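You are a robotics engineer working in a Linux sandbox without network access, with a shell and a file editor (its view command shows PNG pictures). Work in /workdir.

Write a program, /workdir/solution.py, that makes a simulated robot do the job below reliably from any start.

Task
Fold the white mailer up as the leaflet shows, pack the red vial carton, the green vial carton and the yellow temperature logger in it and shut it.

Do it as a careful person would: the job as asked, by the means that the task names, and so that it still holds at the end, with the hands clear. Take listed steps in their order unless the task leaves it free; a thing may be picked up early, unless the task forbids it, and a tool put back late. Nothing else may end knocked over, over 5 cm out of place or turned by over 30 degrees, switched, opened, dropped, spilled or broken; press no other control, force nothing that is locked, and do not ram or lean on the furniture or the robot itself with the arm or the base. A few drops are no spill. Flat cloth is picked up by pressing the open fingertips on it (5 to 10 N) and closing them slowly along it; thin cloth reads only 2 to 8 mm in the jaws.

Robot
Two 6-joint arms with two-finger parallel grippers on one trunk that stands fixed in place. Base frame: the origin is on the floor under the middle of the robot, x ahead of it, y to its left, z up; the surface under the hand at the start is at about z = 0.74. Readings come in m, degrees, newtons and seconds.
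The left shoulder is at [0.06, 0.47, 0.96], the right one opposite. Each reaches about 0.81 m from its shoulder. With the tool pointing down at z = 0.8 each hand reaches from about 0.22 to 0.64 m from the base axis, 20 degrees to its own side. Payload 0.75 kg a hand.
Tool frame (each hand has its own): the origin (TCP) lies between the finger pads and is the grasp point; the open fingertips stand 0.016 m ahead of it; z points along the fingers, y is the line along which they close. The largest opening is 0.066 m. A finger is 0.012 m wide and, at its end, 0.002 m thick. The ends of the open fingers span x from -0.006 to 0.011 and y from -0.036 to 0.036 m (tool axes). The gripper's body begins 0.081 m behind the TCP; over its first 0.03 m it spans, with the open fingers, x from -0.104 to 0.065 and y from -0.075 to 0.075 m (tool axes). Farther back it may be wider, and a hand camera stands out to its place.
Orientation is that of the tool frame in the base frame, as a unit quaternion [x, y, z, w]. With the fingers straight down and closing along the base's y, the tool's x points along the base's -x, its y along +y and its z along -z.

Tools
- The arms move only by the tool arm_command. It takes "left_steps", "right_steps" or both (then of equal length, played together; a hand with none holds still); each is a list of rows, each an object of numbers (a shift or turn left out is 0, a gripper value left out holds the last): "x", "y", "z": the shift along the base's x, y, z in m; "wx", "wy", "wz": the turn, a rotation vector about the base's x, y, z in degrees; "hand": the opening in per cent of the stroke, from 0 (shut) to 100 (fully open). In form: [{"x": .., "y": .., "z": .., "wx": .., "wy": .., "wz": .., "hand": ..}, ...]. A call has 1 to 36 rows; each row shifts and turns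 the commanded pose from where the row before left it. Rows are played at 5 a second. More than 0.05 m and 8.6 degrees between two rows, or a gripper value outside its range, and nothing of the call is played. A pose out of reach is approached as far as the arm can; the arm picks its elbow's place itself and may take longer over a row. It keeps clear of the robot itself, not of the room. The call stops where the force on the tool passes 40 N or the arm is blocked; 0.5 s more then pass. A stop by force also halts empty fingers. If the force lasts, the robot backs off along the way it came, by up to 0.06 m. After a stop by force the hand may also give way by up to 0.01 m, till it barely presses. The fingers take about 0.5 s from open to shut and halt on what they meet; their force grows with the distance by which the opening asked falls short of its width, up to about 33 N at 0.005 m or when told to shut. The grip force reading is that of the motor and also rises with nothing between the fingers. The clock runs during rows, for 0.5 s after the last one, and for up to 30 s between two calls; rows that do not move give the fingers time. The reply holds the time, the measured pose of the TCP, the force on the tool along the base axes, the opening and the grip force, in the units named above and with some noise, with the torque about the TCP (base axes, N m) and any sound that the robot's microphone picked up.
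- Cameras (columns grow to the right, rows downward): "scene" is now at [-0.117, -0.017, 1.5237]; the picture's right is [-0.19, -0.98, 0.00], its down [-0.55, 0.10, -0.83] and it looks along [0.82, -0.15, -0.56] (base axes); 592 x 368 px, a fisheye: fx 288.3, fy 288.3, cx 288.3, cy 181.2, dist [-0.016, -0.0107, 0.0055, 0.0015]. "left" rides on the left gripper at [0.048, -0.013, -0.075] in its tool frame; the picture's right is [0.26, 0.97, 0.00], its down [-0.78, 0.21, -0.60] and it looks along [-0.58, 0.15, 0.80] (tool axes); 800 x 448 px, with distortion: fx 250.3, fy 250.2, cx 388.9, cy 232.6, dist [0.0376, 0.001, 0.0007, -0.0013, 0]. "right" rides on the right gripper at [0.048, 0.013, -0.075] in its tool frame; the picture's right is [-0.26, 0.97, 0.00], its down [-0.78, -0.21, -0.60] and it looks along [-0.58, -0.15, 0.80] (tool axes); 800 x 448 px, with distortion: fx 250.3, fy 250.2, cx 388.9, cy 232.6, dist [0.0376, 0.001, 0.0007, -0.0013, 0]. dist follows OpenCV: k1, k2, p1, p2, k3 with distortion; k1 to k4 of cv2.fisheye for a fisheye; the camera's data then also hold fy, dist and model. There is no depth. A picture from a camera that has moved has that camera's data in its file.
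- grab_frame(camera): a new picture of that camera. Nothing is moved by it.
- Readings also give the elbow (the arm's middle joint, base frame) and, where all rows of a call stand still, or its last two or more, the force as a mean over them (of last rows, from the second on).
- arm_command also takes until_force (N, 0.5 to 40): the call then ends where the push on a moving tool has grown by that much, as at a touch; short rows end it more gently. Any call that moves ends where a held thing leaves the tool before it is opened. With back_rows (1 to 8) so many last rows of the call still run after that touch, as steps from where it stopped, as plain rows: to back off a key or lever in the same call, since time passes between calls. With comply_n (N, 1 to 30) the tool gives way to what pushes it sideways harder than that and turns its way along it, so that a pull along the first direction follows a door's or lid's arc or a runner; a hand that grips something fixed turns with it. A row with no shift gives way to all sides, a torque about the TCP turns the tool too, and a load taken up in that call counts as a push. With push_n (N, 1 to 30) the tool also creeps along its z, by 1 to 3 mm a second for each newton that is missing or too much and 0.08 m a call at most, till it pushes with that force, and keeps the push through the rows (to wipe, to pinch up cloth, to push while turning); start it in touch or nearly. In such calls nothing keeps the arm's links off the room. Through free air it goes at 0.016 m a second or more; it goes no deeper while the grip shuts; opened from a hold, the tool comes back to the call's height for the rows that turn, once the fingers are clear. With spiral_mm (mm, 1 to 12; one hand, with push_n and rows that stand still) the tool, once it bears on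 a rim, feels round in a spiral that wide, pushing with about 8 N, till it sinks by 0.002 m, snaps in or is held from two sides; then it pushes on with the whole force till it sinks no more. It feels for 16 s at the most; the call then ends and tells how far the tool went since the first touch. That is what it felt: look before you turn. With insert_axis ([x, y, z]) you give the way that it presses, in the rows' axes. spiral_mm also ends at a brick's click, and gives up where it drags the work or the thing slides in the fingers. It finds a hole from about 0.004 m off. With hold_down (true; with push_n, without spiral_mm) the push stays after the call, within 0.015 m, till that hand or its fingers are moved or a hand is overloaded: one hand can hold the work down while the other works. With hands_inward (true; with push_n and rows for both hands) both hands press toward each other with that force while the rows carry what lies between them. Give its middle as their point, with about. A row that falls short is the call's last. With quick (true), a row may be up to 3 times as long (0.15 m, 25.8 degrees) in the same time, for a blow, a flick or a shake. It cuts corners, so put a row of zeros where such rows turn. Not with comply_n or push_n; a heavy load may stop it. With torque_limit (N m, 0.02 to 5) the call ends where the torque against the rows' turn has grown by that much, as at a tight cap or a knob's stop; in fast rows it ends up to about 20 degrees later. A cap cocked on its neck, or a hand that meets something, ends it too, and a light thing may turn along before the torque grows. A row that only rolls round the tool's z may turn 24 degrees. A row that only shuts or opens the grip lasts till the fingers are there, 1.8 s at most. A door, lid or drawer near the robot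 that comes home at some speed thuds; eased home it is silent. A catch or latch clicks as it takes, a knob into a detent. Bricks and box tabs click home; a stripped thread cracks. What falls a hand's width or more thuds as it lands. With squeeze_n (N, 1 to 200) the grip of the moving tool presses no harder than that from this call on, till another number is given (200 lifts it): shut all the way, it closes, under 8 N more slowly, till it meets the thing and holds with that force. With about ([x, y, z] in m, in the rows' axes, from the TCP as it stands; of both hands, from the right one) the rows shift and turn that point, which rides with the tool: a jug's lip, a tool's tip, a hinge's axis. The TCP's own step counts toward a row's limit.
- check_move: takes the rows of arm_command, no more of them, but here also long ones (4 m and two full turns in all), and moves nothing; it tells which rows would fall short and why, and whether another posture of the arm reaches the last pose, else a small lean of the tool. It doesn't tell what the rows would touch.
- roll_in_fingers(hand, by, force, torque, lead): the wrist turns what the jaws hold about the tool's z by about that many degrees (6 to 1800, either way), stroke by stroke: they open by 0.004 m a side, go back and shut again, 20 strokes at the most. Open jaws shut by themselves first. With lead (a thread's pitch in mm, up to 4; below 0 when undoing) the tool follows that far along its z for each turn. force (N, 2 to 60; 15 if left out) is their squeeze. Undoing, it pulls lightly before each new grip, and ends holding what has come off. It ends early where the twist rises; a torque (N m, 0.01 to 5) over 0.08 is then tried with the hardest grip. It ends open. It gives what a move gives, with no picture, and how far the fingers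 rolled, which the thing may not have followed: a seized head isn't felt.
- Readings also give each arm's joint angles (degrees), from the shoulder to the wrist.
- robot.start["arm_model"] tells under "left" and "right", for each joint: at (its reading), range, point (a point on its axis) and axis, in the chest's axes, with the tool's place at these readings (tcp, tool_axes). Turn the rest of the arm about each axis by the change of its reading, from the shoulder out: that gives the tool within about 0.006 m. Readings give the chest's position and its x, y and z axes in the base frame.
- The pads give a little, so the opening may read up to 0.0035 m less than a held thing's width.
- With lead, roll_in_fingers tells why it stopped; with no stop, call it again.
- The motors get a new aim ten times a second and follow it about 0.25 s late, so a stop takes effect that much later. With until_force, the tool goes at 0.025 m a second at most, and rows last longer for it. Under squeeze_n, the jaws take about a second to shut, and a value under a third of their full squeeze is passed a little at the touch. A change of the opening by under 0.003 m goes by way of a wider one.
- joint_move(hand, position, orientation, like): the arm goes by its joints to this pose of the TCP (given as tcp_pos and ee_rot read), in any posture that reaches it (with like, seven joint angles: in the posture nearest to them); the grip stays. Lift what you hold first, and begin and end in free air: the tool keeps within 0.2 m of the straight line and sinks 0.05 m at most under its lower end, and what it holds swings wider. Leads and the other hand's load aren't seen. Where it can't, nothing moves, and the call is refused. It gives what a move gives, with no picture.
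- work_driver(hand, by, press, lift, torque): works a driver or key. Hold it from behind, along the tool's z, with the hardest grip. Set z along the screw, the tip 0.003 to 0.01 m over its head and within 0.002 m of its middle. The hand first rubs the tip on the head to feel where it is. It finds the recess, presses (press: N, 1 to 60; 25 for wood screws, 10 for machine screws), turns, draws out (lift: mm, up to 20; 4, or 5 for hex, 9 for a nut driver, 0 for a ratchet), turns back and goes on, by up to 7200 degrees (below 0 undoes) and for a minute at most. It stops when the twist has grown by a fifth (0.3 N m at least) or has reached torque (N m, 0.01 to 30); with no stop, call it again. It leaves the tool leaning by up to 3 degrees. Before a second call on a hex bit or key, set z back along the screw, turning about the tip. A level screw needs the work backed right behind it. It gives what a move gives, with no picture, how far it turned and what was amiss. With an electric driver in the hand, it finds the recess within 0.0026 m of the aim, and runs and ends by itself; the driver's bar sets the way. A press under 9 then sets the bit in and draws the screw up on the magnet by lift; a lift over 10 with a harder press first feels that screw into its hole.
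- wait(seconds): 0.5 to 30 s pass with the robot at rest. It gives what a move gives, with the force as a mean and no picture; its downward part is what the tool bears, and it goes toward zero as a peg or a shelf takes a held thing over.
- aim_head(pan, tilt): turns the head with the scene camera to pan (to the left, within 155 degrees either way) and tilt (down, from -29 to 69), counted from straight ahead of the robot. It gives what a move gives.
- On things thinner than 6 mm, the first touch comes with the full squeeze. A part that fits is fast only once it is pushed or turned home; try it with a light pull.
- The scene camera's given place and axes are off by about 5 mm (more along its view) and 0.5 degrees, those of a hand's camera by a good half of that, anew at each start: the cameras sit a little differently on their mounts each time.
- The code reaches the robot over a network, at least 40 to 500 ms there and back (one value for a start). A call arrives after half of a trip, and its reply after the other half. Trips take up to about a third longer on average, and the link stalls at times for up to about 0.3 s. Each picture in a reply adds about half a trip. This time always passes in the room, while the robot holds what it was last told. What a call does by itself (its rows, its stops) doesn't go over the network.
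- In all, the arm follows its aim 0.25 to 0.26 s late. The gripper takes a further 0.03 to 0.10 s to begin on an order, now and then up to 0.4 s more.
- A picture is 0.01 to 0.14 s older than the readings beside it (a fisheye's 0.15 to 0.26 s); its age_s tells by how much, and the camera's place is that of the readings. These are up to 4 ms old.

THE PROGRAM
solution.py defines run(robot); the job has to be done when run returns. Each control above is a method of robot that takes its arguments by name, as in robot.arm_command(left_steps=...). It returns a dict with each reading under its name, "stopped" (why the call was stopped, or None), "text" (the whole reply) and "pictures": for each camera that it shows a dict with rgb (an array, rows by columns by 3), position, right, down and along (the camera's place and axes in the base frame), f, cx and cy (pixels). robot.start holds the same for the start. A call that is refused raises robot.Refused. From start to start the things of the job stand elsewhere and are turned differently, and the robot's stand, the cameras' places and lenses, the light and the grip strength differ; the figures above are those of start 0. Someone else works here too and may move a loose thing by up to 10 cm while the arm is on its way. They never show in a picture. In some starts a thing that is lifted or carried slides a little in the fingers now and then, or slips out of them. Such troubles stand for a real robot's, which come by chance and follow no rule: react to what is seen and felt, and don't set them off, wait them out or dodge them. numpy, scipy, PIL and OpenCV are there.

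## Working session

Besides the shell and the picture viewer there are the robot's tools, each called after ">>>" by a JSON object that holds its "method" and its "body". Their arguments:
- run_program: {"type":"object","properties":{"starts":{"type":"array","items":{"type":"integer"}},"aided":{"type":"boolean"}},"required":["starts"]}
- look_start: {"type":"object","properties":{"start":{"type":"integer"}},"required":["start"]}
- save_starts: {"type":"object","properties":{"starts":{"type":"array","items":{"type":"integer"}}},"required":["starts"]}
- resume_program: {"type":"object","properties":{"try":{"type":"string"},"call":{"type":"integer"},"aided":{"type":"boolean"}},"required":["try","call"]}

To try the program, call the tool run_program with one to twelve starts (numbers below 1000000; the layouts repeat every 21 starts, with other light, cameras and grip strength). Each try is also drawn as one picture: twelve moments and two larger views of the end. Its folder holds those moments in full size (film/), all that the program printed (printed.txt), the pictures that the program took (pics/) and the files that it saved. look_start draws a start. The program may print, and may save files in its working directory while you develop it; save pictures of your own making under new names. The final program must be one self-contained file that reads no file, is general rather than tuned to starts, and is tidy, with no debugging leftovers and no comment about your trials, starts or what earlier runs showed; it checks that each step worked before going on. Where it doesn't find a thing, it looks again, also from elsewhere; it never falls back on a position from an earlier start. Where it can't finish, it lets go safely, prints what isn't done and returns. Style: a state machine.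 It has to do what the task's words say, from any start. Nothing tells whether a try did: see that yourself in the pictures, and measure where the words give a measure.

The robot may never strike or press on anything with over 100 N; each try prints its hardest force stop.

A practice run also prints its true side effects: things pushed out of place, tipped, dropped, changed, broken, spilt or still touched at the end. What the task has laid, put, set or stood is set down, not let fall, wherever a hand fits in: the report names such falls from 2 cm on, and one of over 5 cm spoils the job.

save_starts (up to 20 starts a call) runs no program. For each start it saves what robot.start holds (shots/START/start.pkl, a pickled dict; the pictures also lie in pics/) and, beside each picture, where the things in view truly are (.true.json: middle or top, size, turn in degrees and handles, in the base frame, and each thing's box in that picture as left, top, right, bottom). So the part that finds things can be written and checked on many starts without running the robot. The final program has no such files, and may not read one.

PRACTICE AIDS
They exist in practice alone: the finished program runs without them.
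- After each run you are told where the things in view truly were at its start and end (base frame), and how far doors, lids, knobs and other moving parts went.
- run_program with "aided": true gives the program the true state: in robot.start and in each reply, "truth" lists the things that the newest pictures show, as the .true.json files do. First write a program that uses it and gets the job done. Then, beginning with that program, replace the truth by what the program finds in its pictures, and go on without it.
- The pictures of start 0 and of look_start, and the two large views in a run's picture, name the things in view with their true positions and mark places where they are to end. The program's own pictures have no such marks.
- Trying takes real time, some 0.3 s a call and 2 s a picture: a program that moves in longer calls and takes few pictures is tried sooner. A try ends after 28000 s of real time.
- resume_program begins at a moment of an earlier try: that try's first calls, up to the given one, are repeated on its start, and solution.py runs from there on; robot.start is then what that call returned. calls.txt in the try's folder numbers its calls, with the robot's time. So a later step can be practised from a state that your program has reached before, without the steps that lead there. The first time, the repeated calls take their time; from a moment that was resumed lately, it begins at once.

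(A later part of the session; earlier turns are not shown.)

```bash
cd /workdir && cat dev/rig.py
```

```text
# ---------------------------------------------------------------- the arms

TIP = shift(0.0034, 0, 0.016)        # the middle of the fingertips, in the tool frame
STROKE = 0.066
PARKED = np.radians([15, 0, 95])      # the first three joints of an arm that is out of the way
# How far a joint's command has to lead it, going down and going up in angle.
LEAD = np.radians([[-0.2, -1.85, -0.65, -0.2, -0.35, -0.3], [0.2, 0.0, 0.05, 0.3, 0.3, 0.3]])
STIFFNESS = np.array([130.0, 170, 230, 15, 45, 12])      # of the joints, N m/rad
# Errors of one arm: joint offsets, the camera's turn on its mount, the shift of the hand, sag of two joints.
ERROR_SIGMA = np.r_[np.radians([1, 1.5, 1.5, 2, 2, 2]), np.radians([0.3] * 3), [0.0015] * 3, np.radians([1.5] * 2)]


FINGER_BALLS = np.array([(3, 1, 11, 6), (2, 5, -5, 11), (1, 9, -22, 16), (-1, 13, -45, 22), (-2, 14, -66, 26)]) / 1000
PALM_BALLS = np.array([(-8, y, -94, 30) for y in (-56, -28, 0, 28, 56)] + [(48, 0, -90, 36), (-80, 0, -120, 42)]
                      + [(0, 0, z, 42) for z in (-130, -170, -210)]) / 1000
DECK = np.array([(-0.3, -0.6, 0.78), (0.165, 0.6, 0.92)])      # the robot's own base, as a box


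def aim(p, along, closing):
    """Fingertip pose: at p, the fingers pointing along a direction and closing along (about) another."""
    z = unit(along)
    y = unit(np.asarray(closing, float) - z * np.dot(closing, z))
    return frame(p, np.array([cross(y, z), y, z]).T)


def pose(p, along, closing, camera=(-1, 0, 0.3), span=0.0):
    """Fingertip pose with the camera on the side nearest to a direction.

    With span (the jaws' opening), p is the end of one pad and the other lies that far along closing."""
    T = aim(p, along, closing) @ shift(0, span / 2, 0)
    return T if T[:3, 0] @ camera > 0 else T @ turn(UP, 180)


def percent(width):
    return float(np.clip(100 * width / STROKE, 0, 100))


class Hand:
    """One arm: its readings, its command, and how its true pose differs from the read one."""

    def __init__(self, side, start):
        self.side = side
        self.sign = 1 if side == 'left' else -1
        self.chain = Chain(start['arm_model'][side], frame(start['chest position'], np.array(start['chest axes']).T))
        self.error = np.zeros(len(ERROR_SIGMA))
        self.read(start)
        self.mount = inv(self.tcp) @ View(start['pictures'][side]).reported
        self.mount_read = self.mount
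        self.opening = self.width
        self.stopped()

    def read(self, reply):
        self.tcp = frame(reply[self.side + '_tcp_pos'], Rotation.from_quat(reply[self.side + '_ee_rot']).as_matrix())
        self.q = self.chain.ik(self.tcp, np.radians(np.array(reply[self.side + '_joint angles'])[JOINTS]))[0]
        self.width = reply[self.side + '_gripper_width']
        self.force = np.array(reply[self.side + '_wrist_force'])

    def offsets(self, q, error):
        _, points, axes = self.chain.links(q)
        lever = lambda j, k: cross(points[k] - points[j], (0, 0, -1)) @ axes[j]
        sag = [0, error[12] * (lever(1, 2) + 2 * lever(1, 5) - 1.2), error[13] * (3 * lever(2, 5) - 0.8), 0, 0, 0]
        return error[:6] + sag

    def true_tcp(self, q, error=None):
        error = self.error if error is None else error
        return self.chain.fk(q + self.offsets(q, error)) @ frame(error[9:12])

    def camera(self, q, error=None):
        error = self.error if error is None else error
        turned = rotm(error[6:9])
        tip = TIP[:3, 3]
        return self.true_tcp(q, error) @ frame(tip - turned @ tip, turned) @ self.mount

    @property
    def tip(self):
        """True pose of the fingertips."""
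        return self.true_tcp(self.q) @ TIP

    @property
    def aimed(self):
        """Where the fingertips were last told to be."""
        return self.true_tcp(self.goal) @ TIP

    def balls(self, q):
        """Centres and radii of balls that fill the gripper and the forearm."""
        T, joints, _ = self.chain.links(q + self.error[:6])
        finger = FINGER_BALLS + (0, self.width / 2, 0, 0)
        tool = np.vstack([finger, finger * (1, -1, 1, 1), PALM_BALLS])
        forearm = np.linspace(joints[2], joints[4], 8)
        return np.vstack([apply(T, tool[:, :3]), forearm]), np.r_[tool[:, 3], [0.04] * 8]

    def joints_for(self, tip, q):
        """Joint readings at which the fingertips truly have this pose, and by how much that falls short."""
        q, miss = self.chain.ik(tip @ inv(TIP) @ frame(-self.error[9:12]), q + self.error[:6])
        return q - self.offsets(q - self.error[:6], self.error), miss

    def trace(self, route, q):
        """Joint readings along a route from a first guess, or None where it cannot be followed."""
        out = [self.joints_for(route[0], q)[0]]
        for a, b in zip(route[:1] + route, route):
            d, angle = gap(a, b)
            for t in np.linspace(0, 1, int(max(d / 0.025, angle / 8)) + 2)[1:]:
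                q, miss = self.joints_for(blend(a, b, t), out[-1])
                if miss > 0.002:
                    return None
                out.append(q)
        return np.array(out)

    def postures(self, tip):
        """The joint readings, one set for each way the wrist can lie, that give a fingertip pose."""
        for wrist in ((0, 70, 90), (0, -50, -90), (100, 50, 0), (-100, 50, 0), (0, 70, -90), (0, -50, 90)):
            q, miss = self.joints_for(tip, np.radians(np.r_[30, 30, 100, wrist]))
            if miss < 0.002:
                other = q * (1, 1, 1, 1, -1, 1) - np.pi * np.sign(q) * (0, 0, 0, 1, 0, 1)
                return [q, self.joints_for(tip, other)[0]]
        return []

    def posture_for(self, route):
        """The joint readings at the start of a route from which it is followed best."""
        best, least = None, np.inf
        for q in self.postures(route[0]):
            path = self.trace(route, q)
            if path is not None:
                room = np.minimum(path - self.chain.limits[:, 0], self.chain.limits[:, 1] - path).min()
                room = min(room, np.abs(path[:, 4]).min() - 0.1)      # a straight wrist cannot steer
                cost = 10 * max(0, 0.3 - room) + 0.3 * np.abs(path[0] - self.q).sum() + 0.2 * np.abs(path[:, 3]).max()
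                if cost < least:
                    best, least = path[0], cost
        if best is None:
            raise Trouble(f'the {self.side} hand cannot reach its work')
        return best

    def row_to(self, goal, lead):
        """The row (tool pose and opening) that commands these joint readings, with this lead over the friction."""
        T, J = self.chain.jacobian(goal)
        load = J.T @ np.r_[self.push, cross(T[:3, :3] @ TIP[:3, 3], self.push)]
        self.goal, self.lead = goal, lead
        return {'pose': self.chain.fk(goal + lead + load / STIFFNESS)}

    def row_along(self, goal):
        return self.row_to(goal, np.clip(self.lead + 10 * (goal - self.goal), *LEAD))

    def stopped(self):
        self.command, self.goal, self.lead, self.push = self.tcp, self.q, np.zeros(6), np.zeros(3)


def split_long_rows(rows):
    """Cuts rows (hand -> list) that are longer than the robot takes into equal parts; gives each its pose."""
    out, last = {hand: [] for hand in rows}, {hand: hand.command for hand in rows}
    for both in zip(*rows.values()):
        goals = {hand: row.get('pose', last[hand]) for hand, row in zip(rows, both)}
        parts = 1 + int(max((gap(last[hand], goals[hand]) / np.array([0.049, 8.5])).max() for hand in rows))
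        for hand, row in zip(rows, both):
            out[hand] += [dict(row, pose=blend(last[hand], goals[hand], (i + 1) / parts)) for i in range(parts)]
        last = goals
    return out


def as_steps(start, rows):
    """Rows in the robot's own form: each a shift and a turn from the one before."""
    steps = []
    for before, row in zip([start] + [row['pose'] for row in rows], rows):
        change = np.r_[(row['pose'] - before)[:3, 3], np.degrees(rotv(row['pose'] @ inv(before)))]
        steps.append(dict(zip(('x', 'y', 'z', 'wx', 'wy', 'wz'), change.tolist())))
        if 'hand' in row:
            steps[-1]['hand'] = row['hand']
    return steps


class Rig:
    """Both arms and the cameras, and what is known of the things on the table."""

    def __init__(self, robot):
        self.robot = robot
        self.reply = robot.start
        self.hands = {side: Hand(side, robot.start) for side in SIDES}
        self.left, self.right = self.hands['left'], self.hands['right']
        self.heard = ''
        self.head = np.eye(4)         # from the scene camera's reported pose to its true one
        self.box = None               # the mailer's pose
        self.angles = dict.fromkeys(CREASES, 0.0)
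        self.board = None             # x of the foot of the leaflet
        self.items = [Item('yellow temperature logger', (60, 36, 18), 45), Item('green vial carton', (64, 32, 32), 135),
                      Item('red vial carton', (64, 32, 32), 0)]
        self.holder = None            # the hand that stands inside the mailer

    def take(self, reply):
        self.reply = reply
        self.heard += ''.join(re.findall(r'heard: (.*)', reply['text']))
        for hand in self.hands.values():
            hand.read(reply)
        return reply

    def command(self, hand, T, q):
        """Goes to a tool pose by the joints; afterwards the commanded pose is known exactly."""
        self.take(self.robot.joint_move(hand=hand.side, position=T[:3, 3].tolist(),
                                        orientation=Rotation.from_matrix(T[:3, :3]).as_quat().tolist(),
                                        like=np.degrees(np.insert(q, 2, 0)).tolist()))
        hand.command = T

    def jump(self, hand, q, halvings=3):
        """Goes straight by the joints to these readings, in halves where the tool would swing wide."""
        path = np.array([hand.chain.fk(p)[:3, 3] for p in np.linspace(hand.q, q, 9)])
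        swing = np.linalg.norm(path - np.linspace(path[0], path[-1], 9), axis=1).max()
        whole = not halvings or (swing < 0.12 and path[:, 2].min() > min(path[0, 2], path[-1, 2]) - 0.025)
        if whole:
            try:
                self.command(hand, hand.chain.fk(q), q)
            except self.robot.Refused as refusal:
                if not halvings:
                    raise Trouble(f'the {hand.side} arm cannot go there ({refusal})')
                whole = False
        if not whole:
            middles = [hand.q + t * (q - hand.q) for t in (0.5, 0.4, 0.6, 0.3, 0.7)]
            self.jump(hand, max(middles, key=lambda p: min(abs(p[4]), 0.25)), halvings - 1)
            return self.jump(hand, q, halvings - 1)
        if self.reply['stopped'] or np.abs(q - hand.q).max() > 0.5 or gap(hand.tcp, hand.command)[0] > 0.06:
            hand.stopped()
            raise Trouble(f'the {hand.side} arm did not arrive ({self.reply["stopped"]})')
        hand.goal, hand.lead, hand.push = hand.q, q - hand.q, np.zeros(3)

    def other(self, hand):
        return self.right if hand is self.left else self.left

    def obstacles(self):
        """Points on everything that stands on the table."""
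        board = np.stack(np.meshgrid(self.board, np.arange(-0.36, 0.27, 0.03), np.arange(0, 0.3, 0.03)), -1).reshape(-1, 3)
        return np.vstack([apply(self.box @ folded(name, self.angles), GRIDS[name]) for name in PANELS]
                         + [item.points() for item in self.items if item.pose is not None]
                         + [board + np.outer(board[:, 2], (0.2, 0, 0)) + TABLE * UP])

    def way_to(self, hand, goal):
        """Joint readings to pass on a way to a goal that keeps clear of everything."""
        things, (others, sizes) = cKDTree(self.obstacles()), self.other(hand).balls(self.other(hand).q)

        def clearance(q):
            centres, radii = hand.balls(q)
            deck = np.linalg.norm(centres - np.clip(centres, *DECK), axis=1) + 0.015
            arm = (np.linalg.norm(centres[:, None] - others, axis=2) - sizes).min(1)
            return (np.min([things.query(centres)[0], centres[:, 2] - TABLE, deck, arm], 0) - radii).min()

        ends = [(q, hand.chain.fk(q), clearance(q)) for q in (hand.q, goal)]

        def free(a, b):
            for q in np.linspace(a, b, int(np.abs(b - a).max() / 0.04) + 3)[1:]:
                wanted = min([0.035] + [room - 0.002 + 0.06 * np.abs(q - end).max() for end, _, room in ends])
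                if clearance(q) < wanted:
                    return False
            return True

        if free(hand.q, goal):
            return [goal]
        random = np.random.default_rng(0)
        sides = []
        for q, T, _ in ends:
            moved = [shift(0, hand.sign * out, up) @ T @ shift(0, 0, -back)
                     for up in (0, 0.08, 0.16, 0.24) for back in (0, 0.1) for out in (0, 0.1)]
            vias = [hand.chain.ik(pose, q)[0] for pose in moved[1:]] + [np.r_[PARKED, q[3:]]]
            vias += [np.clip(q + random.normal(0, 0.3, 6), *hand.chain.limits.T) for _ in range(15)]
            sides.append([q] + [via for via in vias if free(q, via)])
        ways = [[a, *via, b] for a in sides[0] for b in sides[1]
                for via in ([], [np.r_[PARKED, a[3:]], np.r_[PARKED, b[3:]]])]
        length = lambda way: (0.3 * len(way) + np.abs(np.diff([hand.q, *way, goal], axis=0) * (2, 2, 2, 1, 1, 1)).max(1).sum())
        for way in sorted(ways, key=length):
            if all(free(a, b) for a, b in zip(way, way[1:])):
                way = [hand.q, *way, goal]
                return [b for a, b in zip(way, way[1:]) if np.abs(a - b).max() > 1e-3]
        raise Trouble(f'the {hand.side} hand finds no free way')

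    def go(self, hand, goal):
        for q in self.way_to(hand, goal):
            self.jump(hand, q)

    def park(self, hand):
        self.go(hand, np.r_[PARKED, hand.q[3:]])

    def watch(self, hand):
        """Takes a hand to where its camera overlooks the mailer from the side."""
        x, y = np.clip(self.box[:2, 3], (0.33, -0.07), (0.4, 0.07))
        place = pose((x, y + hand.sign * 0.29, 0.93), (0.05, -hand.sign * 0.92, -0.39), (1, 0, 0), UP)
        if gap(hand.tip, place)[0] > 0.03 or gap(hand.tip, place)[1] > 8:
            self.travel(hand, [place], STROKE)

    def travel(self, hand, route, opening=None):
        """Goes through free air to the start of a route, in the posture that suits all of it."""
        q = hand.posture_for(route)
        if opening is not None and opening < hand.width - 0.002:
            self.grip({hand: opening})
        self.go(hand, q)
        if opening is not None and opening > hand.width + 0.002:
            self.grip({hand: opening})

    def play(self, rows, **options):
        """Plays rows for one or both hands."""
        rows = split_long_rows(rows)
        while count := min(36, *map(len, rows.values())):
            steps = {hand.side + '_steps': as_steps(hand.command, part[:count]) for hand, part in rows.items()}
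            reply = self.take(self.robot.arm_command(**steps, **options))
            why = reply['stopped'] or ('out of reach' if 'out of reach' in reply['text'] else '')
            slipped = re.search(r'row (\d+).*held thing left', why)
            if why and not slipped:
                for hand in self.hands.values():
                    if reply['stopped'] or f'{hand.side} hand out of reach' in reply['text']:
                        hand.stopped()
                raise Trouble(f'the arm was stopped ({why})')
            count = int(slipped[1]) if slipped else count
            for hand, part in rows.items():
                hand.command, rows[hand] = part[count - 1]['pose'], part[count:]
            if slipped:     # card that gives way in the jaws counts as a thing that has left them
                for hand in self.hands.values():
                    self.command(hand, hand.command, hand.q)

    def move(self, paths, speed=0.12, spin=30, opening=None, push=None, settle=0, **options):
        """Takes the fingertips along paths (hand -> pose or list of poses, of equal lengths)."""
        paths = {hand: [hand.aimed] + (path if isinstance(path, list) else [path]) for hand, path in paths.items()}
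        legs = len(next(iter(paths.values()))) - 1
        cost = [max(max(d / speed, a / spin) for d, a in (gap(path[i], path[i + 1]) for path in paths.values()))
                for i in range(legs)]
        clock = np.r_[0, np.cumsum(np.array(cost) + 1e-6)]
        count = int(np.ceil(clock[-1] * 5))
        goals = {hand: [] for hand in paths}
        for hand, path in paths.items():
            q = hand.goal
            for t in np.arange(1, count + 1) * clock[-1] / count:
                i = min(np.searchsorted(clock, t) - 1, legs - 1)
                q, miss = hand.joints_for(blend(path[i], path[i + 1], (t - clock[i]) / (clock[i + 1] - clock[i])), q)
                if miss > 0.003:
                    raise Trouble(f'the {hand.side} hand cannot reach {np.round(path[i + 1][:3, 3], 3)}')
                goals[hand].append(q)
        rows = {hand: [] for hand in paths}
        for hand in paths:
            before, after = hand.push, np.array((push or {}).get(hand, (0, 0, 0)), float)
            for i, q in enumerate(goals[hand]):
                hand.push = before + (after - before) * min(1, (i + 1) / min(count, 3))
                rows[hand].append(hand.row_along(q))
        for hand, width in (opening or {}).items():
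            told = before = hand.opening
            for i, row in enumerate(rows[hand]):
                now = before + (width - before) * (i + 1) / count
                if i + 1 == count or min(abs(now - told), abs(width - now)) > 0.0035:
                    row['hand'], told = percent(now), now
            hand.opening = width
        self.play(rows, **options)
        self.settle(list(paths), settle)

    def follow(self, hand, steps):
        """One row for each (fingertip pose, push)."""
        rows = []
        for tip, push in steps:
            hand.push = np.array(push, float)
            rows.append(hand.row_along(hand.joints_for(tip, hand.goal)[0]))
        self.play({hand: rows})

    def stroke(self, hand, keys, speed=0.04, spin=30):
        """Takes one hand through (fingertip pose, opening, push) keys, all three changing together."""
        rows, last, told = [], (hand.aimed, hand.opening, hand.push), hand.opening
        for key in keys:
            d, angle = gap(last[0], key[0])
            count = max(1, round(5 * max((d + abs(key[1] - last[1]) / 2) / speed, angle / spin)))
            for t in np.arange(1, count + 1) / count:
                q, miss = hand.joints_for(blend(last[0], key[0], t), hand.goal)
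                if miss > 0.003:
                    raise Trouble(f'the {hand.side} hand cannot reach {np.round(key[0][:3, 3], 3)}')
                hand.push = (1 - t) * np.array(last[2], float) + t * np.array(key[2], float)
                rows.append(hand.row_along(q))
                width = (1 - t) * last[1] + t * key[1]
                if abs(width - told) > 0.0032 or (width == 0 < told):
                    rows[-1]['hand'], told = percent(width), width
            last = key
        hand.opening = told
        self.play({hand: rows})

    def settle(self, hands, tries=2, within=0.001):
        """Corrects for what the friction has left between goal and reading."""
        for _ in range(tries):
            rows = {}
            for hand in hands:
                off = gap(hand.tip, hand.aimed)
                if off[0] > within or off[1] > 1.0:
                    e = hand.goal - hand.q
                    edge = np.where(e > 0, np.maximum(LEAD[1], hand.lead), np.minimum(LEAD[0], hand.lead))
                    near = np.abs(edge - hand.lead) < np.radians(0.25)
                    lead = np.where(near, hand.lead + e, edge)
                    lead = np.where(np.abs(e) < np.radians(0.07), hand.lead, lead)
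                    rows[hand] = [hand.row_to(hand.goal, np.clip(lead, LEAD[0] - 0.015, LEAD[1] + 0.015)), {}]
            if not rows:
                return
            self.play(rows)

    def grip(self, widths, **options):
        for hand, width in widths.items():
            hand.opening = width
        self.play({hand: [{'hand': percent(width)}, {}] for hand, width in widths.items()}, **options)

    def look(self, hand=None):
        """A picture from a hand (with the camera's true pose) or from the head."""
        name = hand.side if hand else 'scene'
        reply = self.robot.grab_frame(camera=name)
        view = View(reply['pictures'][name])
        view.hand = hand
        if hand:
            view.q = hand.chain.ik(view.reported @ inv(hand.mount_read), hand.q)[0]
            view.pose = hand.camera(view.q)
            view.opening = hand.width
        else:
            view.pose = self.head @ view.reported
        return view
```

```bash
cd /workdir && cat dev/moves.py
```

```text
# ---------------------------------------------------------------- holding and sliding the mailer
# Lengths that pass through mm(), and those in the tables of keys, are millimetres in the mailer's frame.

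def press_down(rig, hand, at, width, force):
    """Lowers the fingertips on the card, along poses given by their height, and presses."""
    rig.travel(hand, [at(40) @ shift(0, 0, -0.05), at(40), at(5)], width)
    rig.move({hand: [at(40), at(5.5)]}, speed=0.08, settle=1)
    rig.move({hand: at(5)}, speed=0.001, push={hand: -force * UP})


def hold(rig, hand, p, along, closing=None, width=0.03, force=10):
    """Holds the card down at a point with both fingertips."""
    closing = cross(along, UP) if closing is None else closing
    press_down(rig, hand, lambda z: rig.box @ pose(mm(*p, z), along, closing, UP), width, force)


def let_go(rig, hand, away):
    """Stops pressing and draws the hand off."""
    rig.move({hand: hand.aimed})
    lifted = shift(0, 0, 0.008) @ hand.aimed
    rig.move({hand: [lifted, frame(rig.box[:3, :3] @ away) @ lifted]}, speed=0.1)


def stand_inside(rig, hand, v, width, square=False):
    """Holds the floor down, with the backs of the fingers as stops for the front and back walls."""
    hold(rig, hand, (0, hand.sign * v), (0, -hand.sign * 0.25, -1), (1, 0, 0), min(width, 0.03), 4)
    if square:
        rig.grip({hand: 0.052})
    if abs(width - hand.opening) > 0.002:
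        rig.grip({hand: width})
    rig.move({hand: shift(0, 0, -0.0002) @ hand.aimed}, speed=0.0005, push={hand: -13 * UP})


def leave_inside(rig, hand, goal=None):
    """Ends the hold on the floor, after sliding the mailer to a goal if there is one."""
    if goal is not None:
        there = goal @ inv(rig.box) @ hand.aimed
        rig.move({hand: hand.aimed}, push={hand: -7 * UP})
        rig.move({hand: there}, speed=0.04, push={hand: 2.5 * unit((there - hand.aimed)[:3, 3] + 1e-6) - 7 * UP})
        rig.box = goal
    rig.move({hand: hand.aimed})
    if hand.opening > 0.033:
        rig.grip({hand: 0.03})
    let_go(rig, hand, mm(0, hand.sign * 25, 110))


def slide(rig, goal, spots):
    """Presses each hand on its spot of the card and slides the mailer to a goal."""
    def at(hand, box, z):
        return pose(apply(box, np.r_[spots[hand][:2], z / 1000]), (-0.1, -0.7 * hand.sign, -1), (0, 1, 0))

    for hand in spots:
        rig.travel(hand, [at(hand, rig.box, 80), at(hand, rig.box, 3), at(hand, goal, 3)], 0)
    rig.move({h: at(h, rig.box, 5) for h in spots}, speed=0.07, settle=1)
    rig.move({h: at(h, rig.box, 4) for h in spots}, speed=0.003, push={h: -7 * UP for h in spots})
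    push = {h: 2.5 * unit((at(h, goal, 0) - at(h, rig.box, 0))[:3, 3] + 1e-6) - 7 * UP for h in spots}
    rig.move({h: at(h, goal, 4) for h in spots}, speed=0.04, push=push)
    rig.move({h: shift(0, 0, 0.003) @ h.tip for h in spots})
    rig.move({h: at(h, goal, 80) for h in spots}, speed=0.1)
    rig.box = goal


# ---------------------------------------------------------------- lifting a flat flap

class Rub:
    """One pad rubbing up the edge of a flat flap, which friction takes along."""

    def __init__(self, rig, hand, u, v, length):
        self.rig, self.hand, self.length = rig, hand, length
        self.hinge, self.out = mm(u, hand.sign * v, 0.6), np.array([0, hand.sign, 0.0])

    def ray(self, degrees):
        return np.cos(np.radians(degrees)) * self.out + np.sin(np.radians(degrees)) * UP

    def at(self, degrees, beyond):
        p = self.hinge + (self.length + beyond) / 1000 * self.ray(degrees)
        return self.rig.box @ pose(p, -0.15 * self.out - UP, UP - self.out, (-1, 0, 0), STROKE)

    def load(self, degrees, lift):
        return self.rig.box[:3, :3] @ (lift * min(1, degrees / 10) * self.ray(degrees + 90) - 7 * self.ray(degrees))

    def come(self):
        self.rig.travel(self.hand, [shift(0, 0, 0.09) @ self.at(0, 20), self.at(0, 0), self.at(50, 0)], STROKE)

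    def stroke(self, steps):
        rig, hand = self.rig, self.hand
        rig.move({hand: shift(0, 0, 0.012) @ self.at(0, 8)})
        rig.move({hand: self.at(0, 6)}, speed=0.04, settle=2)
        rig.follow(hand, steps)
        rig.move({hand: self.at(25, 15)}, speed=0.07)


def rub_ear(rig, wall, hand):
    """Lifts an ear of the front or back wall off the table, far enough for a finger to get under it."""
    rub, down = Rub(rig, hand, FACING[wall] * 84, 90, 49), -1.5 * UP
    at, load = rub.at, lambda degrees: rub.load(degrees, 1.5)
    rub.come()
    for _ in range(2):
        rub.stroke([(at(0, 2), down), (at(0, -2), down), (at(0, -2), load(0) / 2 + down), (at(0, -2), load(0)),
                    (at(22, -3.5), load(22)), (at(45, -5), load(45)), (at(55, -10), load(45) / 2), (at(55, -10), 0 * UP)])
    rig.move({hand: shift(0, 0, 0.09) @ at(0, 20)})


def rub_side(rig, hand):
    """Lifts a side flap off the table, turning it about its innermost crease."""
    rub, down = Rub(rig, hand, 0, 93.2, 131), -2 * UP
    at, load = rub.at, lambda degrees: rub.load(degrees, 2)
    rub.come()
    rub.stroke([(at(0, 4), down), (at(0, -1), down), (at(0, -1), load(0) / 2 + down), (at(0, -1), load(0) + down / 2)]
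               + [(at(45 * t, -1 - 2 * t), load(45 * t) * (1 - t * t / 2)) for t in (0.2, 0.45, 0.72, 1)]
               + [(at(45, -3), 0 * UP)])


# ---------------------------------------------------------------- the front and back walls

def hold_wall(rig, wall, hand):
    hold(rig, hand, (FACING[wall] * 82, hand.sign * 35), (-0.2, -hand.sign * 0.3, -1))


def ear_grip(box, wall, s, degrees):
    """Fingertips on an ear, next to its crease, with the wall at an angle."""
    panel, along = folded(wall, {wall: degrees}), unit((0, -s * 0.72, -0.69))
    normal = unit(cross(panel[:3, 0], along))
    p = apply(panel, mm(FACING[wall] * 103, s * 90, 1.5)) + 0.009 * cross(panel[:3, 0], normal)
    return box @ aim(p, along, normal)


def pinch_ear(rig, wall, hand):
    """Slips one finger under the raised ear of a flat wall and shuts the jaws on it."""
    s, f = hand.sign, FACING[wall]

    def under(v, z, width, u=88):
        p = mm(f * u, s * v, z) + width / 2 * unit((0, -s * 0.69, 0.72))
        return rig.box @ frame(p, ear_grip(np.eye(4), wall, s, 0)[:3, :3])

    arc = [ear_grip(rig.box, wall, s, a) for a in range(0, 161, 10)]
    entry = [under(190, 80, STROKE), under(158, 12, STROKE), under(150, 5, STROKE)]
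    rig.travel(hand, entry + arc + [arc[15] @ shift(0, 0, -0.1)], STROKE)
    rig.move({hand: entry[1:]}, speed=0.08, settle=1)
    rig.move({hand: [under(130, 5, STROKE), under(120, 12, STROKE)]}, speed=0.04)
    rig.move({hand: under(104, 4, 0.028, 103)}, speed=0.02, opening={hand: 0.028})
    rig.move({hand: arc[0]}, speed=0.008, opening={hand: 0.006})
    rig.grip({hand: 0})


def lay_wall_over(rig, wall, hand, helper):
    """Turns a wall over toward the floor by its pinched ear, while the helper holds a side flap."""
    hold(rig, helper, (FACING[wall] * -10, helper.sign * 150), (-0.3, hand.sign * 0.55, -0.78))
    rig.follow(hand, [(ear_grip(rig.box, wall, hand.sign, a), -UP * np.interp(a, (60, 120, 170), (0, 4, 12)))
                      for a in range(6, 151, 6)])
    rig.angles.update({wall: 147, f'{hand.side} {wall} ear': -38, f'{helper.side} {wall} ear': -27})
    let_go(rig, helper, mm(0, helper.sign * 20, 90))


def press_wall(rig, wall, hand, holder):
    """Takes over a wall that the holder has laid over, presses it toward the floor and lets it rise."""
    s, f = hand.sign, FACING[wall]

    def on(degrees, off=0):
        p = apply(folded(wall, {wall: degrees}), mm(f * 108, s * 15, -off))
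        return rig.box @ pose(p, (-0.3 * (wall == 'back'), -s * 0.15, -1), (0, 1, 0), (-f, 0, 0))

    away = frame(rig.box[:3, :3] @ mm(f * 45, 0, 20)) @ on(100)
    rig.travel(hand, [shift(0, 0, 0.06) @ on(142), on(142), on(165), on(100), away], 0.02)
    rig.move({hand: on(142, 5)}, speed=0.06)
    rig.follow(hand, [(on(144), -4 * UP), (on(148), -10 * UP)])
    rig.move({holder: holder.tip})
    rig.grip({holder: 0.02})
    rig.move({holder: holder.aimed @ shift(0, 0, -0.1)})
    for a, force in ((153, 14), (157, 17), (160, 19)):
        rig.follow(hand, [(on(a), -force * UP)] * 2)
    rig.follow(hand, [(on(a), -max(0, a - 135) / 3 * UP) for a in range(155, 99, -8)])
    rig.move({hand: away}, speed=0.06)
    if wall == 'back':
        rig.move({hand: frame(rig.box[:3, :3] @ mm(10, s * 170, 30)) @ away})
    rig.angles.update({wall: 95, f'left {wall} ear': -38, f'right {wall} ear': -38})


def bend_lid_back(rig, hand):
    """Bends the upright lid back, out of the way, by one of its wings."""
    def grip(lid):
        panel, along = folded('lid', {'back': 94, 'lid': lid}), unit((0, -hand.sign * 0.9, -0.43))
        normal = unit(cross(panel[:3, 0], along))
        p = apply(panel, mm(170, hand.sign * 82, 1.5)) + 0.008 * cross(panel[:3, 0], normal)
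        return rig.box @ aim(p, along, normal)

    arc, back = [grip(lid) for lid in range(0, -104, -5)], shift(0, 0, -0.085)
    rig.travel(hand, [arc[0] @ back] + arc + [arc[10] @ back], 0.04)
    rig.move({hand: arc[0]}, speed=0.06, settle=1)
    rig.grip({hand: 0})
    rig.move({hand: arc[1:]}, speed=0.05)
    rig.move({hand: arc[:9:-1]}, speed=0.06)
    rig.grip({hand: 0.04})
    rig.move({hand: arc[10] @ back})
    rig.angles.update({'back': 89, 'lid': -45, hand.side + ' wing': 8})


# ---------------------------------------------------------------- ears and wings
# One finger stays outside the parent panel while the other goes round the crease and lays the flap flat on it.

def wrap_key(panel, s, u, along, v, inner, outer, force=0):
    """A key for jaws that reach along a panel from its side, their pads so far inside and outside of it."""
    f = np.sign(u)
    tip = panel @ pose(mm(u, s * v, 1.5 + (inner + outer) / 2), (-f * along, -s, 0), UP, camera=(-f, 0, 0))
    return tip, (inner - outer) / 1000, -s * force * panel[:3, 1]


# distance from the crease of the wall, then v, inner pad, outer pad and push
EAR = [(110, 190, -52, -52), (50, 160, -52, -52), (28, 112, -52, -52), (28, 124, -20, -20), (28, 126, 12, -12),
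       (28, 111, 34, -12), (28, 88, 40, -10, 3), (28, 74, 38, -8, 6), (28, 67, 29, -6, 6), (28, 68, 14, -5, 2),
       (28, 70, 0, 0), (28, 70, 0, 0), (28, 73, 26, 0), (25, 80, 40, 2), (25, 82, 43, 4), (25, 100, 40, 0),
       (90, 160, 37, -10)]
# turn of the lid, then as above
WING = [(0, 190, -30, -30), (0, 150, -20, -20), (0, 122, -14, -14), (12, 122, 4, -14), (22, 114, 24, -14),
        (22, 100, 36, -14), (15, 80, 42, -10, 3), (5, 66, 40, -8, 6), (0, 57, 30, -6, 6), (0, 56, 14, -5, 2),
        (0, 58, 0, 0), (0, 58, 0, 0), (0, 62, 26, 0), (0, 72, 44, -2), (0, 78, 50, -2), (0, 100, 50, -4),
        (0, 160, 45, -12)]


def wrap(rig, hand, keys):
    rig.travel(hand, [key[0] for key in keys], 0)
    rig.stroke(hand, keys[1:3], speed=0.08)
    rig.stroke(hand, keys[3:12])
    rig.stroke(hand, keys[12:], speed=0.07)


def fold_ear(rig, wall, hand):
    panel = rig.box @ folded(wall, {wall: 90.5})
    wrap(rig, hand, [wrap_key(panel, hand.sign, FACING[wall] * (54 + h), 0.49, *key) for h, *key in EAR])
    rig.angles.update({wall: 90, f'{hand.side} {wall} ear': 91})


def fold_wing(rig, hand):
    lid = lambda more: rig.box @ folded('lid', {'back': 90, 'lid': rig.angles['lid'] + more})
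    wrap(rig, hand, [wrap_key(lid(more), hand.sign, 175, 0.32, *key) for more, *key in WING])
    rig.angles[hand.side + ' wing'] = 91


def fold_tuck(rig, hand):
    """Pinches the tuck flap from its side and creases it, no more than leaves it spring enough to hold the lid."""
    def grip(tuck):
        panel = folded('tuck', {'back': 90, 'lid': rig.angles['lid'], 'tuck': tuck})
        return rig.box @ panel @ pose(mm(244, hand.sign * 58, 1.5), (-0.3, -hand.sign, 0), UP, (-1, 0, 0))

    arc, back = [grip(a) for a in np.linspace(0, 125, 14)], shift(0, 0, -0.05)
    rig.travel(hand, [arc[0] @ back] + arc + [arc[6] @ back], 0.03)
    rig.move({hand: arc[0]}, speed=0.06, settle=1)
    rig.grip({hand: 0})
    rig.move({hand: arc[1:]}, speed=0.05)
    rig.move({hand: arc[:5:-1]}, speed=0.06)
    rig.grip({hand: 0.03})
    rig.move({hand: arc[6] @ back})
    rig.angles['tuck'] = 56


# ---------------------------------------------------------------- the side walls

def side_key(box, s, v, z, lean, width):
    """A key with the outer fingertip at (v, z), the hand leaning outward."""
    c, n = np.cos(np.radians(lean)), np.sin(np.radians(lean))
    return box @ pose(mm(0, s * v, z), (0, -s * n, -c), (0, -s * c, n), span=width / 1000), width / 1000, 0 * UP


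def roll_key(box, s, angle, r, lean):
    """A key with the outer fingertip at the side wall and the inner one on the rolled part, r from its crease."""
    half, a, b = np.radians([angle / 2, angle, lean])
    v = 93.2 - 6.8 * np.sin(half) - r * np.sin(a) + 2.5 * np.cos(a)
    z = 64.6 + 6.8 * np.cos(half) + r * np.cos(a) + 2.5 * np.sin(a)
    width = (95.5 - v) / np.cos(b)
    return side_key(box, s, 95.5, z - width * np.sin(b), lean, width)


LIFT = [(262, 70, 56, 66), (240, 8, 59, 66), (180, 7, 59, 66), (176, 20, 59, 66), (162, 42, 57, 66), (140, 60, 54, 66),
        (116, 70, 50, 66), (150, 58, 52, 66), (215, 62, 52, 66), (240, 70, 52, 0)]
SWEEP = [(230, 24, 50, 0), (180, 28, 50, 0), (158, 55, 50, 0), (128, 75, 45, 0), (97, 82, 42, 0)]
ROLL = [(30, 12, 42), (60, 17, 42), (90, 23, 38), (120, 32, 27), (145, 40, 14)]
SQUEEZE = [(98, 26, -4, 32), (98, 17, -4, 24), (97.5, 18, -4, 12), (92, 18, -4, 0)]


def side_keys(rig, hand):
    lift, sweep, squeeze = ([side_key(rig.box, hand.sign, *key) for key in keys] for keys in (LIFT, SWEEP, SQUEEZE))
    return lift, sweep, [roll_key(rig.box, hand.sign, *key) for key in ROLL], squeeze


def lift_side(rig, hand):
    """Slips a finger under a side flap that stands off the table and creases the outer wall."""
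    lift, sweep, roll, squeeze = side_keys(rig, hand)
    rig.travel(hand, [key[0] for key in lift + sweep + roll + squeeze], STROKE)
    rig.move({hand: lift[1][0]}, settle=1)
    rig.stroke(hand, lift[2:7], speed=0.05)
    rig.stroke(hand, lift[7:], speed=0.08)
    rig.angles[hand.side + ' outer'] = 32


def roll_side(rig, hand):
    """Stands the outer wall up, rolls the inner wall over the ears and draws its tabs into the floor."""
    lift, sweep, roll, squeeze = side_keys(rig, hand)
    rig.travel(hand, [key[0] for key in lift[-1:] + sweep + roll + squeeze], 0)
    rig.stroke(hand, sweep, speed=0.06)
    for _ in range(2):
        rig.heard = ''
        rig.stroke(hand, roll[:-1])
        rig.stroke(hand, roll[-1:] + squeeze[:2])
        rig.stroke(hand, squeeze[2:])
        rig.grip({hand: 0})
        rig.grip({hand: 0}, squeeze_n=12)
        for z, force in ((15, 5), (13, 8), (12, 10)):
            rig.follow(hand, [(side_key(rig.box, hand.sign, 92, z, -4, 0)[0], -force * UP)] * 2)
            if 'click' in rig.heard:
                break
        rig.move({hand: shift(0, 0, 0.004) @ hand.tip})
        rig.grip({hand: 0.024}, squeeze_n=200)
        if 'click' in rig.heard:
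            break
        roll = roll[2:]
        rig.stroke(hand, squeeze[:1] + roll[::-1], speed=0.06)
    rig.move({hand: side_key(rig.box, hand.sign, 102, 100, 0, 24)[0]})
    rig.angles.update({f'{hand.side} {name}': a for name, a in (('outer', 90), ('top', 81), ('inner', 98))})


# ---------------------------------------------------------------- shutting the lid

def hold_ridge(rig, hand):
    """Lays both fingers across the top of a side wall, where they also stop the lid's wing, and presses."""
    at = lambda z: rig.box @ pose(mm(-22, hand.sign * 76, z), (0, -hand.sign * 0.92, -0.39), (1, 0, 0), -UP)
    rig.travel(hand, [at(95) @ shift(0, 0, -0.05), at(95), at(70)], 0.025)
    rig.move({hand: [at(85), at(71)]}, speed=0.08, settle=2)
    rig.move({hand: at(69)}, speed=0.004, push={hand: -8 * UP})


def leave_ridge(rig, hand):
    rig.move({hand: hand.aimed})
    rig.move({hand: shift(0, 0, 0.003) @ hand.aimed})
    rig.move({hand: frame(rig.box[:3, :3] @ mm(-5, hand.sign * 60, 20)) @ hand.aimed})


def back_up(rig, hand):
    """Lays the back of a finger against the back wall, as a stop."""
    along = (-0.45, -hand.sign * 0.75, -0.48)
    at = lambda u, z: rig.box @ pose(mm(u, hand.sign * 24, z), along, cross(along, UP), -UP)
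    rig.travel(hand, [at(85, 80), at(68, 42), at(58, 42)], 0)
    rig.move({hand: at(68, 42)}, speed=0.08, settle=2)
    rig.move({hand: at(60, 42)}, speed=0.02)


def lid_key(box, s, lid, tuck, d, a, off, lean):
    """A key with the front fingertip on the tuck flap and the rear one off the lid's top, d and a from their crease."""
    along = unit((lean, -s * 0.825, -0.565))
    panels = [folded(name, {'back': 90, 'lid': lid, 'tuck': tuck}) for name in ('tuck', 'lid')]
    tips = contacts = np.array([apply(panels[0], mm(221.5 + d, -s * 10, 0)), apply(panels[1], mm(221.5 - a, 0, -off))])
    across = np.zeros(3)
    for _ in range(4):
        tips = contacts - [0.0053 * abs(across @ panel[:3, 2]) * panel[:3, 2] for panel in panels]
        tips[1, 1] -= (tips[1] - tips[0]) @ along / along[1]
        across = cross(unit(tips[1] - tips[0]), along)
    width = np.linalg.norm(tips[1] - tips[0])
    return box @ pose(tips[0], along, tips[1] - tips[0], (0, s, 0), span=width), width, 0 * UP


RAISE = [(-45, 52, 27, -26, 25, -0.05), (-40, 72, 26, -18, 27, -0.05), (-25, 77, 25, -8, 24, -0.05),
         (-10, 79, 25, 8, 18, -0.05), (5, 80, 25, 20, 10, -0.05), (18, 80, 26, 26, 5, -0.05)]
CATCH = [(24, 82, 31, 28, 5, -0.05), (24, 92, 35, 30, 6, 0), (22, 105, 35, 30, 4, 0), (18, 116, 34, 30, 0, 0)]
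ENTER = [(30, 117, 34, 30, 0, 0.05), (42, 118, 34, 31, 0, 0.15), (54, 119, 33, 32, 0, 0.25), (66, 119, 32, 33, 0, 0.3)]
SEAT = [(69, 102, 22, 33, 0, 0.3), (76, 60, 20, 33, 0, 0.2), (84, 30, 24, 30, 0, 0.15), (92, 15, 28, 28, 0, 0.1)]


def lid_keys(rig, hand, table):
    return [lid_key(rig.box, hand.sign, *key) for key in table]


def catch_tuck(rig, hand):
    """Presses on the tuck flap till the lid is up against the helper, then folds the flap in between the fingers."""
    keys = lid_keys(rig, hand, RAISE + CATCH + ENTER + SEAT)
    rig.travel(hand, [shift(0.02, 0, 0.04) @ keys[0][0]] + [key[0] for key in keys], keys[0][1])
    rig.move({hand: shift(0.012, 0, 0.004) @ keys[0][0]}, settle=1)
    rig.stroke(hand, lid_keys(rig, hand, RAISE))
    rig.stroke(hand, lid_keys(rig, hand, CATCH))
    rig.angles.update(lid=22, tuck=110)


def seat_lid(rig, hand):
    """Swings the caught tuck flap in behind the front wall and presses the lid down."""
    rig.stroke(hand, lid_keys(rig, hand, ENTER))
    rig.stroke(hand, lid_keys(rig, hand, SEAT))
    rig.move({hand: shift(0, 0, 0.06) @ hand.aimed})
    rig.angles.update(lid=91, tuck=89)


# ---------------------------------------------------------------- the things to pack

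def grip_on(place, item, end=0, roll=0):
    """Fingertips across a thing that lies at a place, the camera toward one of its ends."""
    return (place @ turn(UP, end) @ shift(0, 0, max(0.005, item.size[2] - 0.017)) @ turn((1, 0, 0), roll)
            @ pose((0, 0, 0), (0.25, 0, -1), (0, 1, 0), camera=(1, 0, 0)))


def route_of(hand, item, way, ends):
    """The route of the fingertips that takes a thing along a way, leaning off the robot's base as far as needed."""
    height = way[0][2, 3] - TABLE
    for lean in (0, 12, 22, 30):
        options = []
        for end in (0, 180):
            grasp = grip_on(item.pose, item, end, -lean * np.sign((item.pose @ turn(UP, end))[0, 1]))
            for other in ends:
                route = [grasp @ shift(0, 0, -0.07), grasp, shift(0, 0, height) @ grasp]
                route += [grip_on(place, item, other) for place in way]
                try:
                    q = hand.posture_for(route)
                except Trouble:
                    continue
                centres, radii = hand.balls(hand.joints_for(grasp, q)[0])
                if (np.linalg.norm(centres - np.clip(centres, *DECK), axis=1) - radii).min() > 0.004:
                    options.append((gap(grasp, route[-1])[1] + 10 * np.abs(q - hand.q).sum(), len(options), route))
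        if options:
            return min(options)[2]
    raise Trouble(f'the {hand.side} hand cannot reach the {item.name}')


def carry(rig, hand, item, way, ends=(0, 180)):
    """Takes a thing along a way and sets it down at its end."""
    for _ in range(3):
        _, grasp, *over, end = route = route_of(hand, item, way, ends)
        rig.travel(hand, route, item.size[1] + 0.02)
        before = item.pose
        sight_item(rig, item, hand)
        if gap(before, item.pose)[0] < 0.015 and gap(before, item.pose)[1] < 15:
            break
    _, grasp, *over, end = route_of(hand, item, way, ends)
    rig.move({hand: grasp}, speed=0.08, settle=1)
    rig.grip({hand: 0}, squeeze_n=15)
    rig.move({hand: over}, settle=1)
    rig.move({hand: shift(0, 0, 0.012) @ end}, speed=0.06, settle=2)
    rig.move({hand: end}, speed=0.03)
    rig.grip({hand: item.size[1] + 0.006}, squeeze_n=200)
    rig.move({hand: [over[-1], over[-1] @ shift(0, 0, -0.03)]})
    item.pose = way[-1]
```

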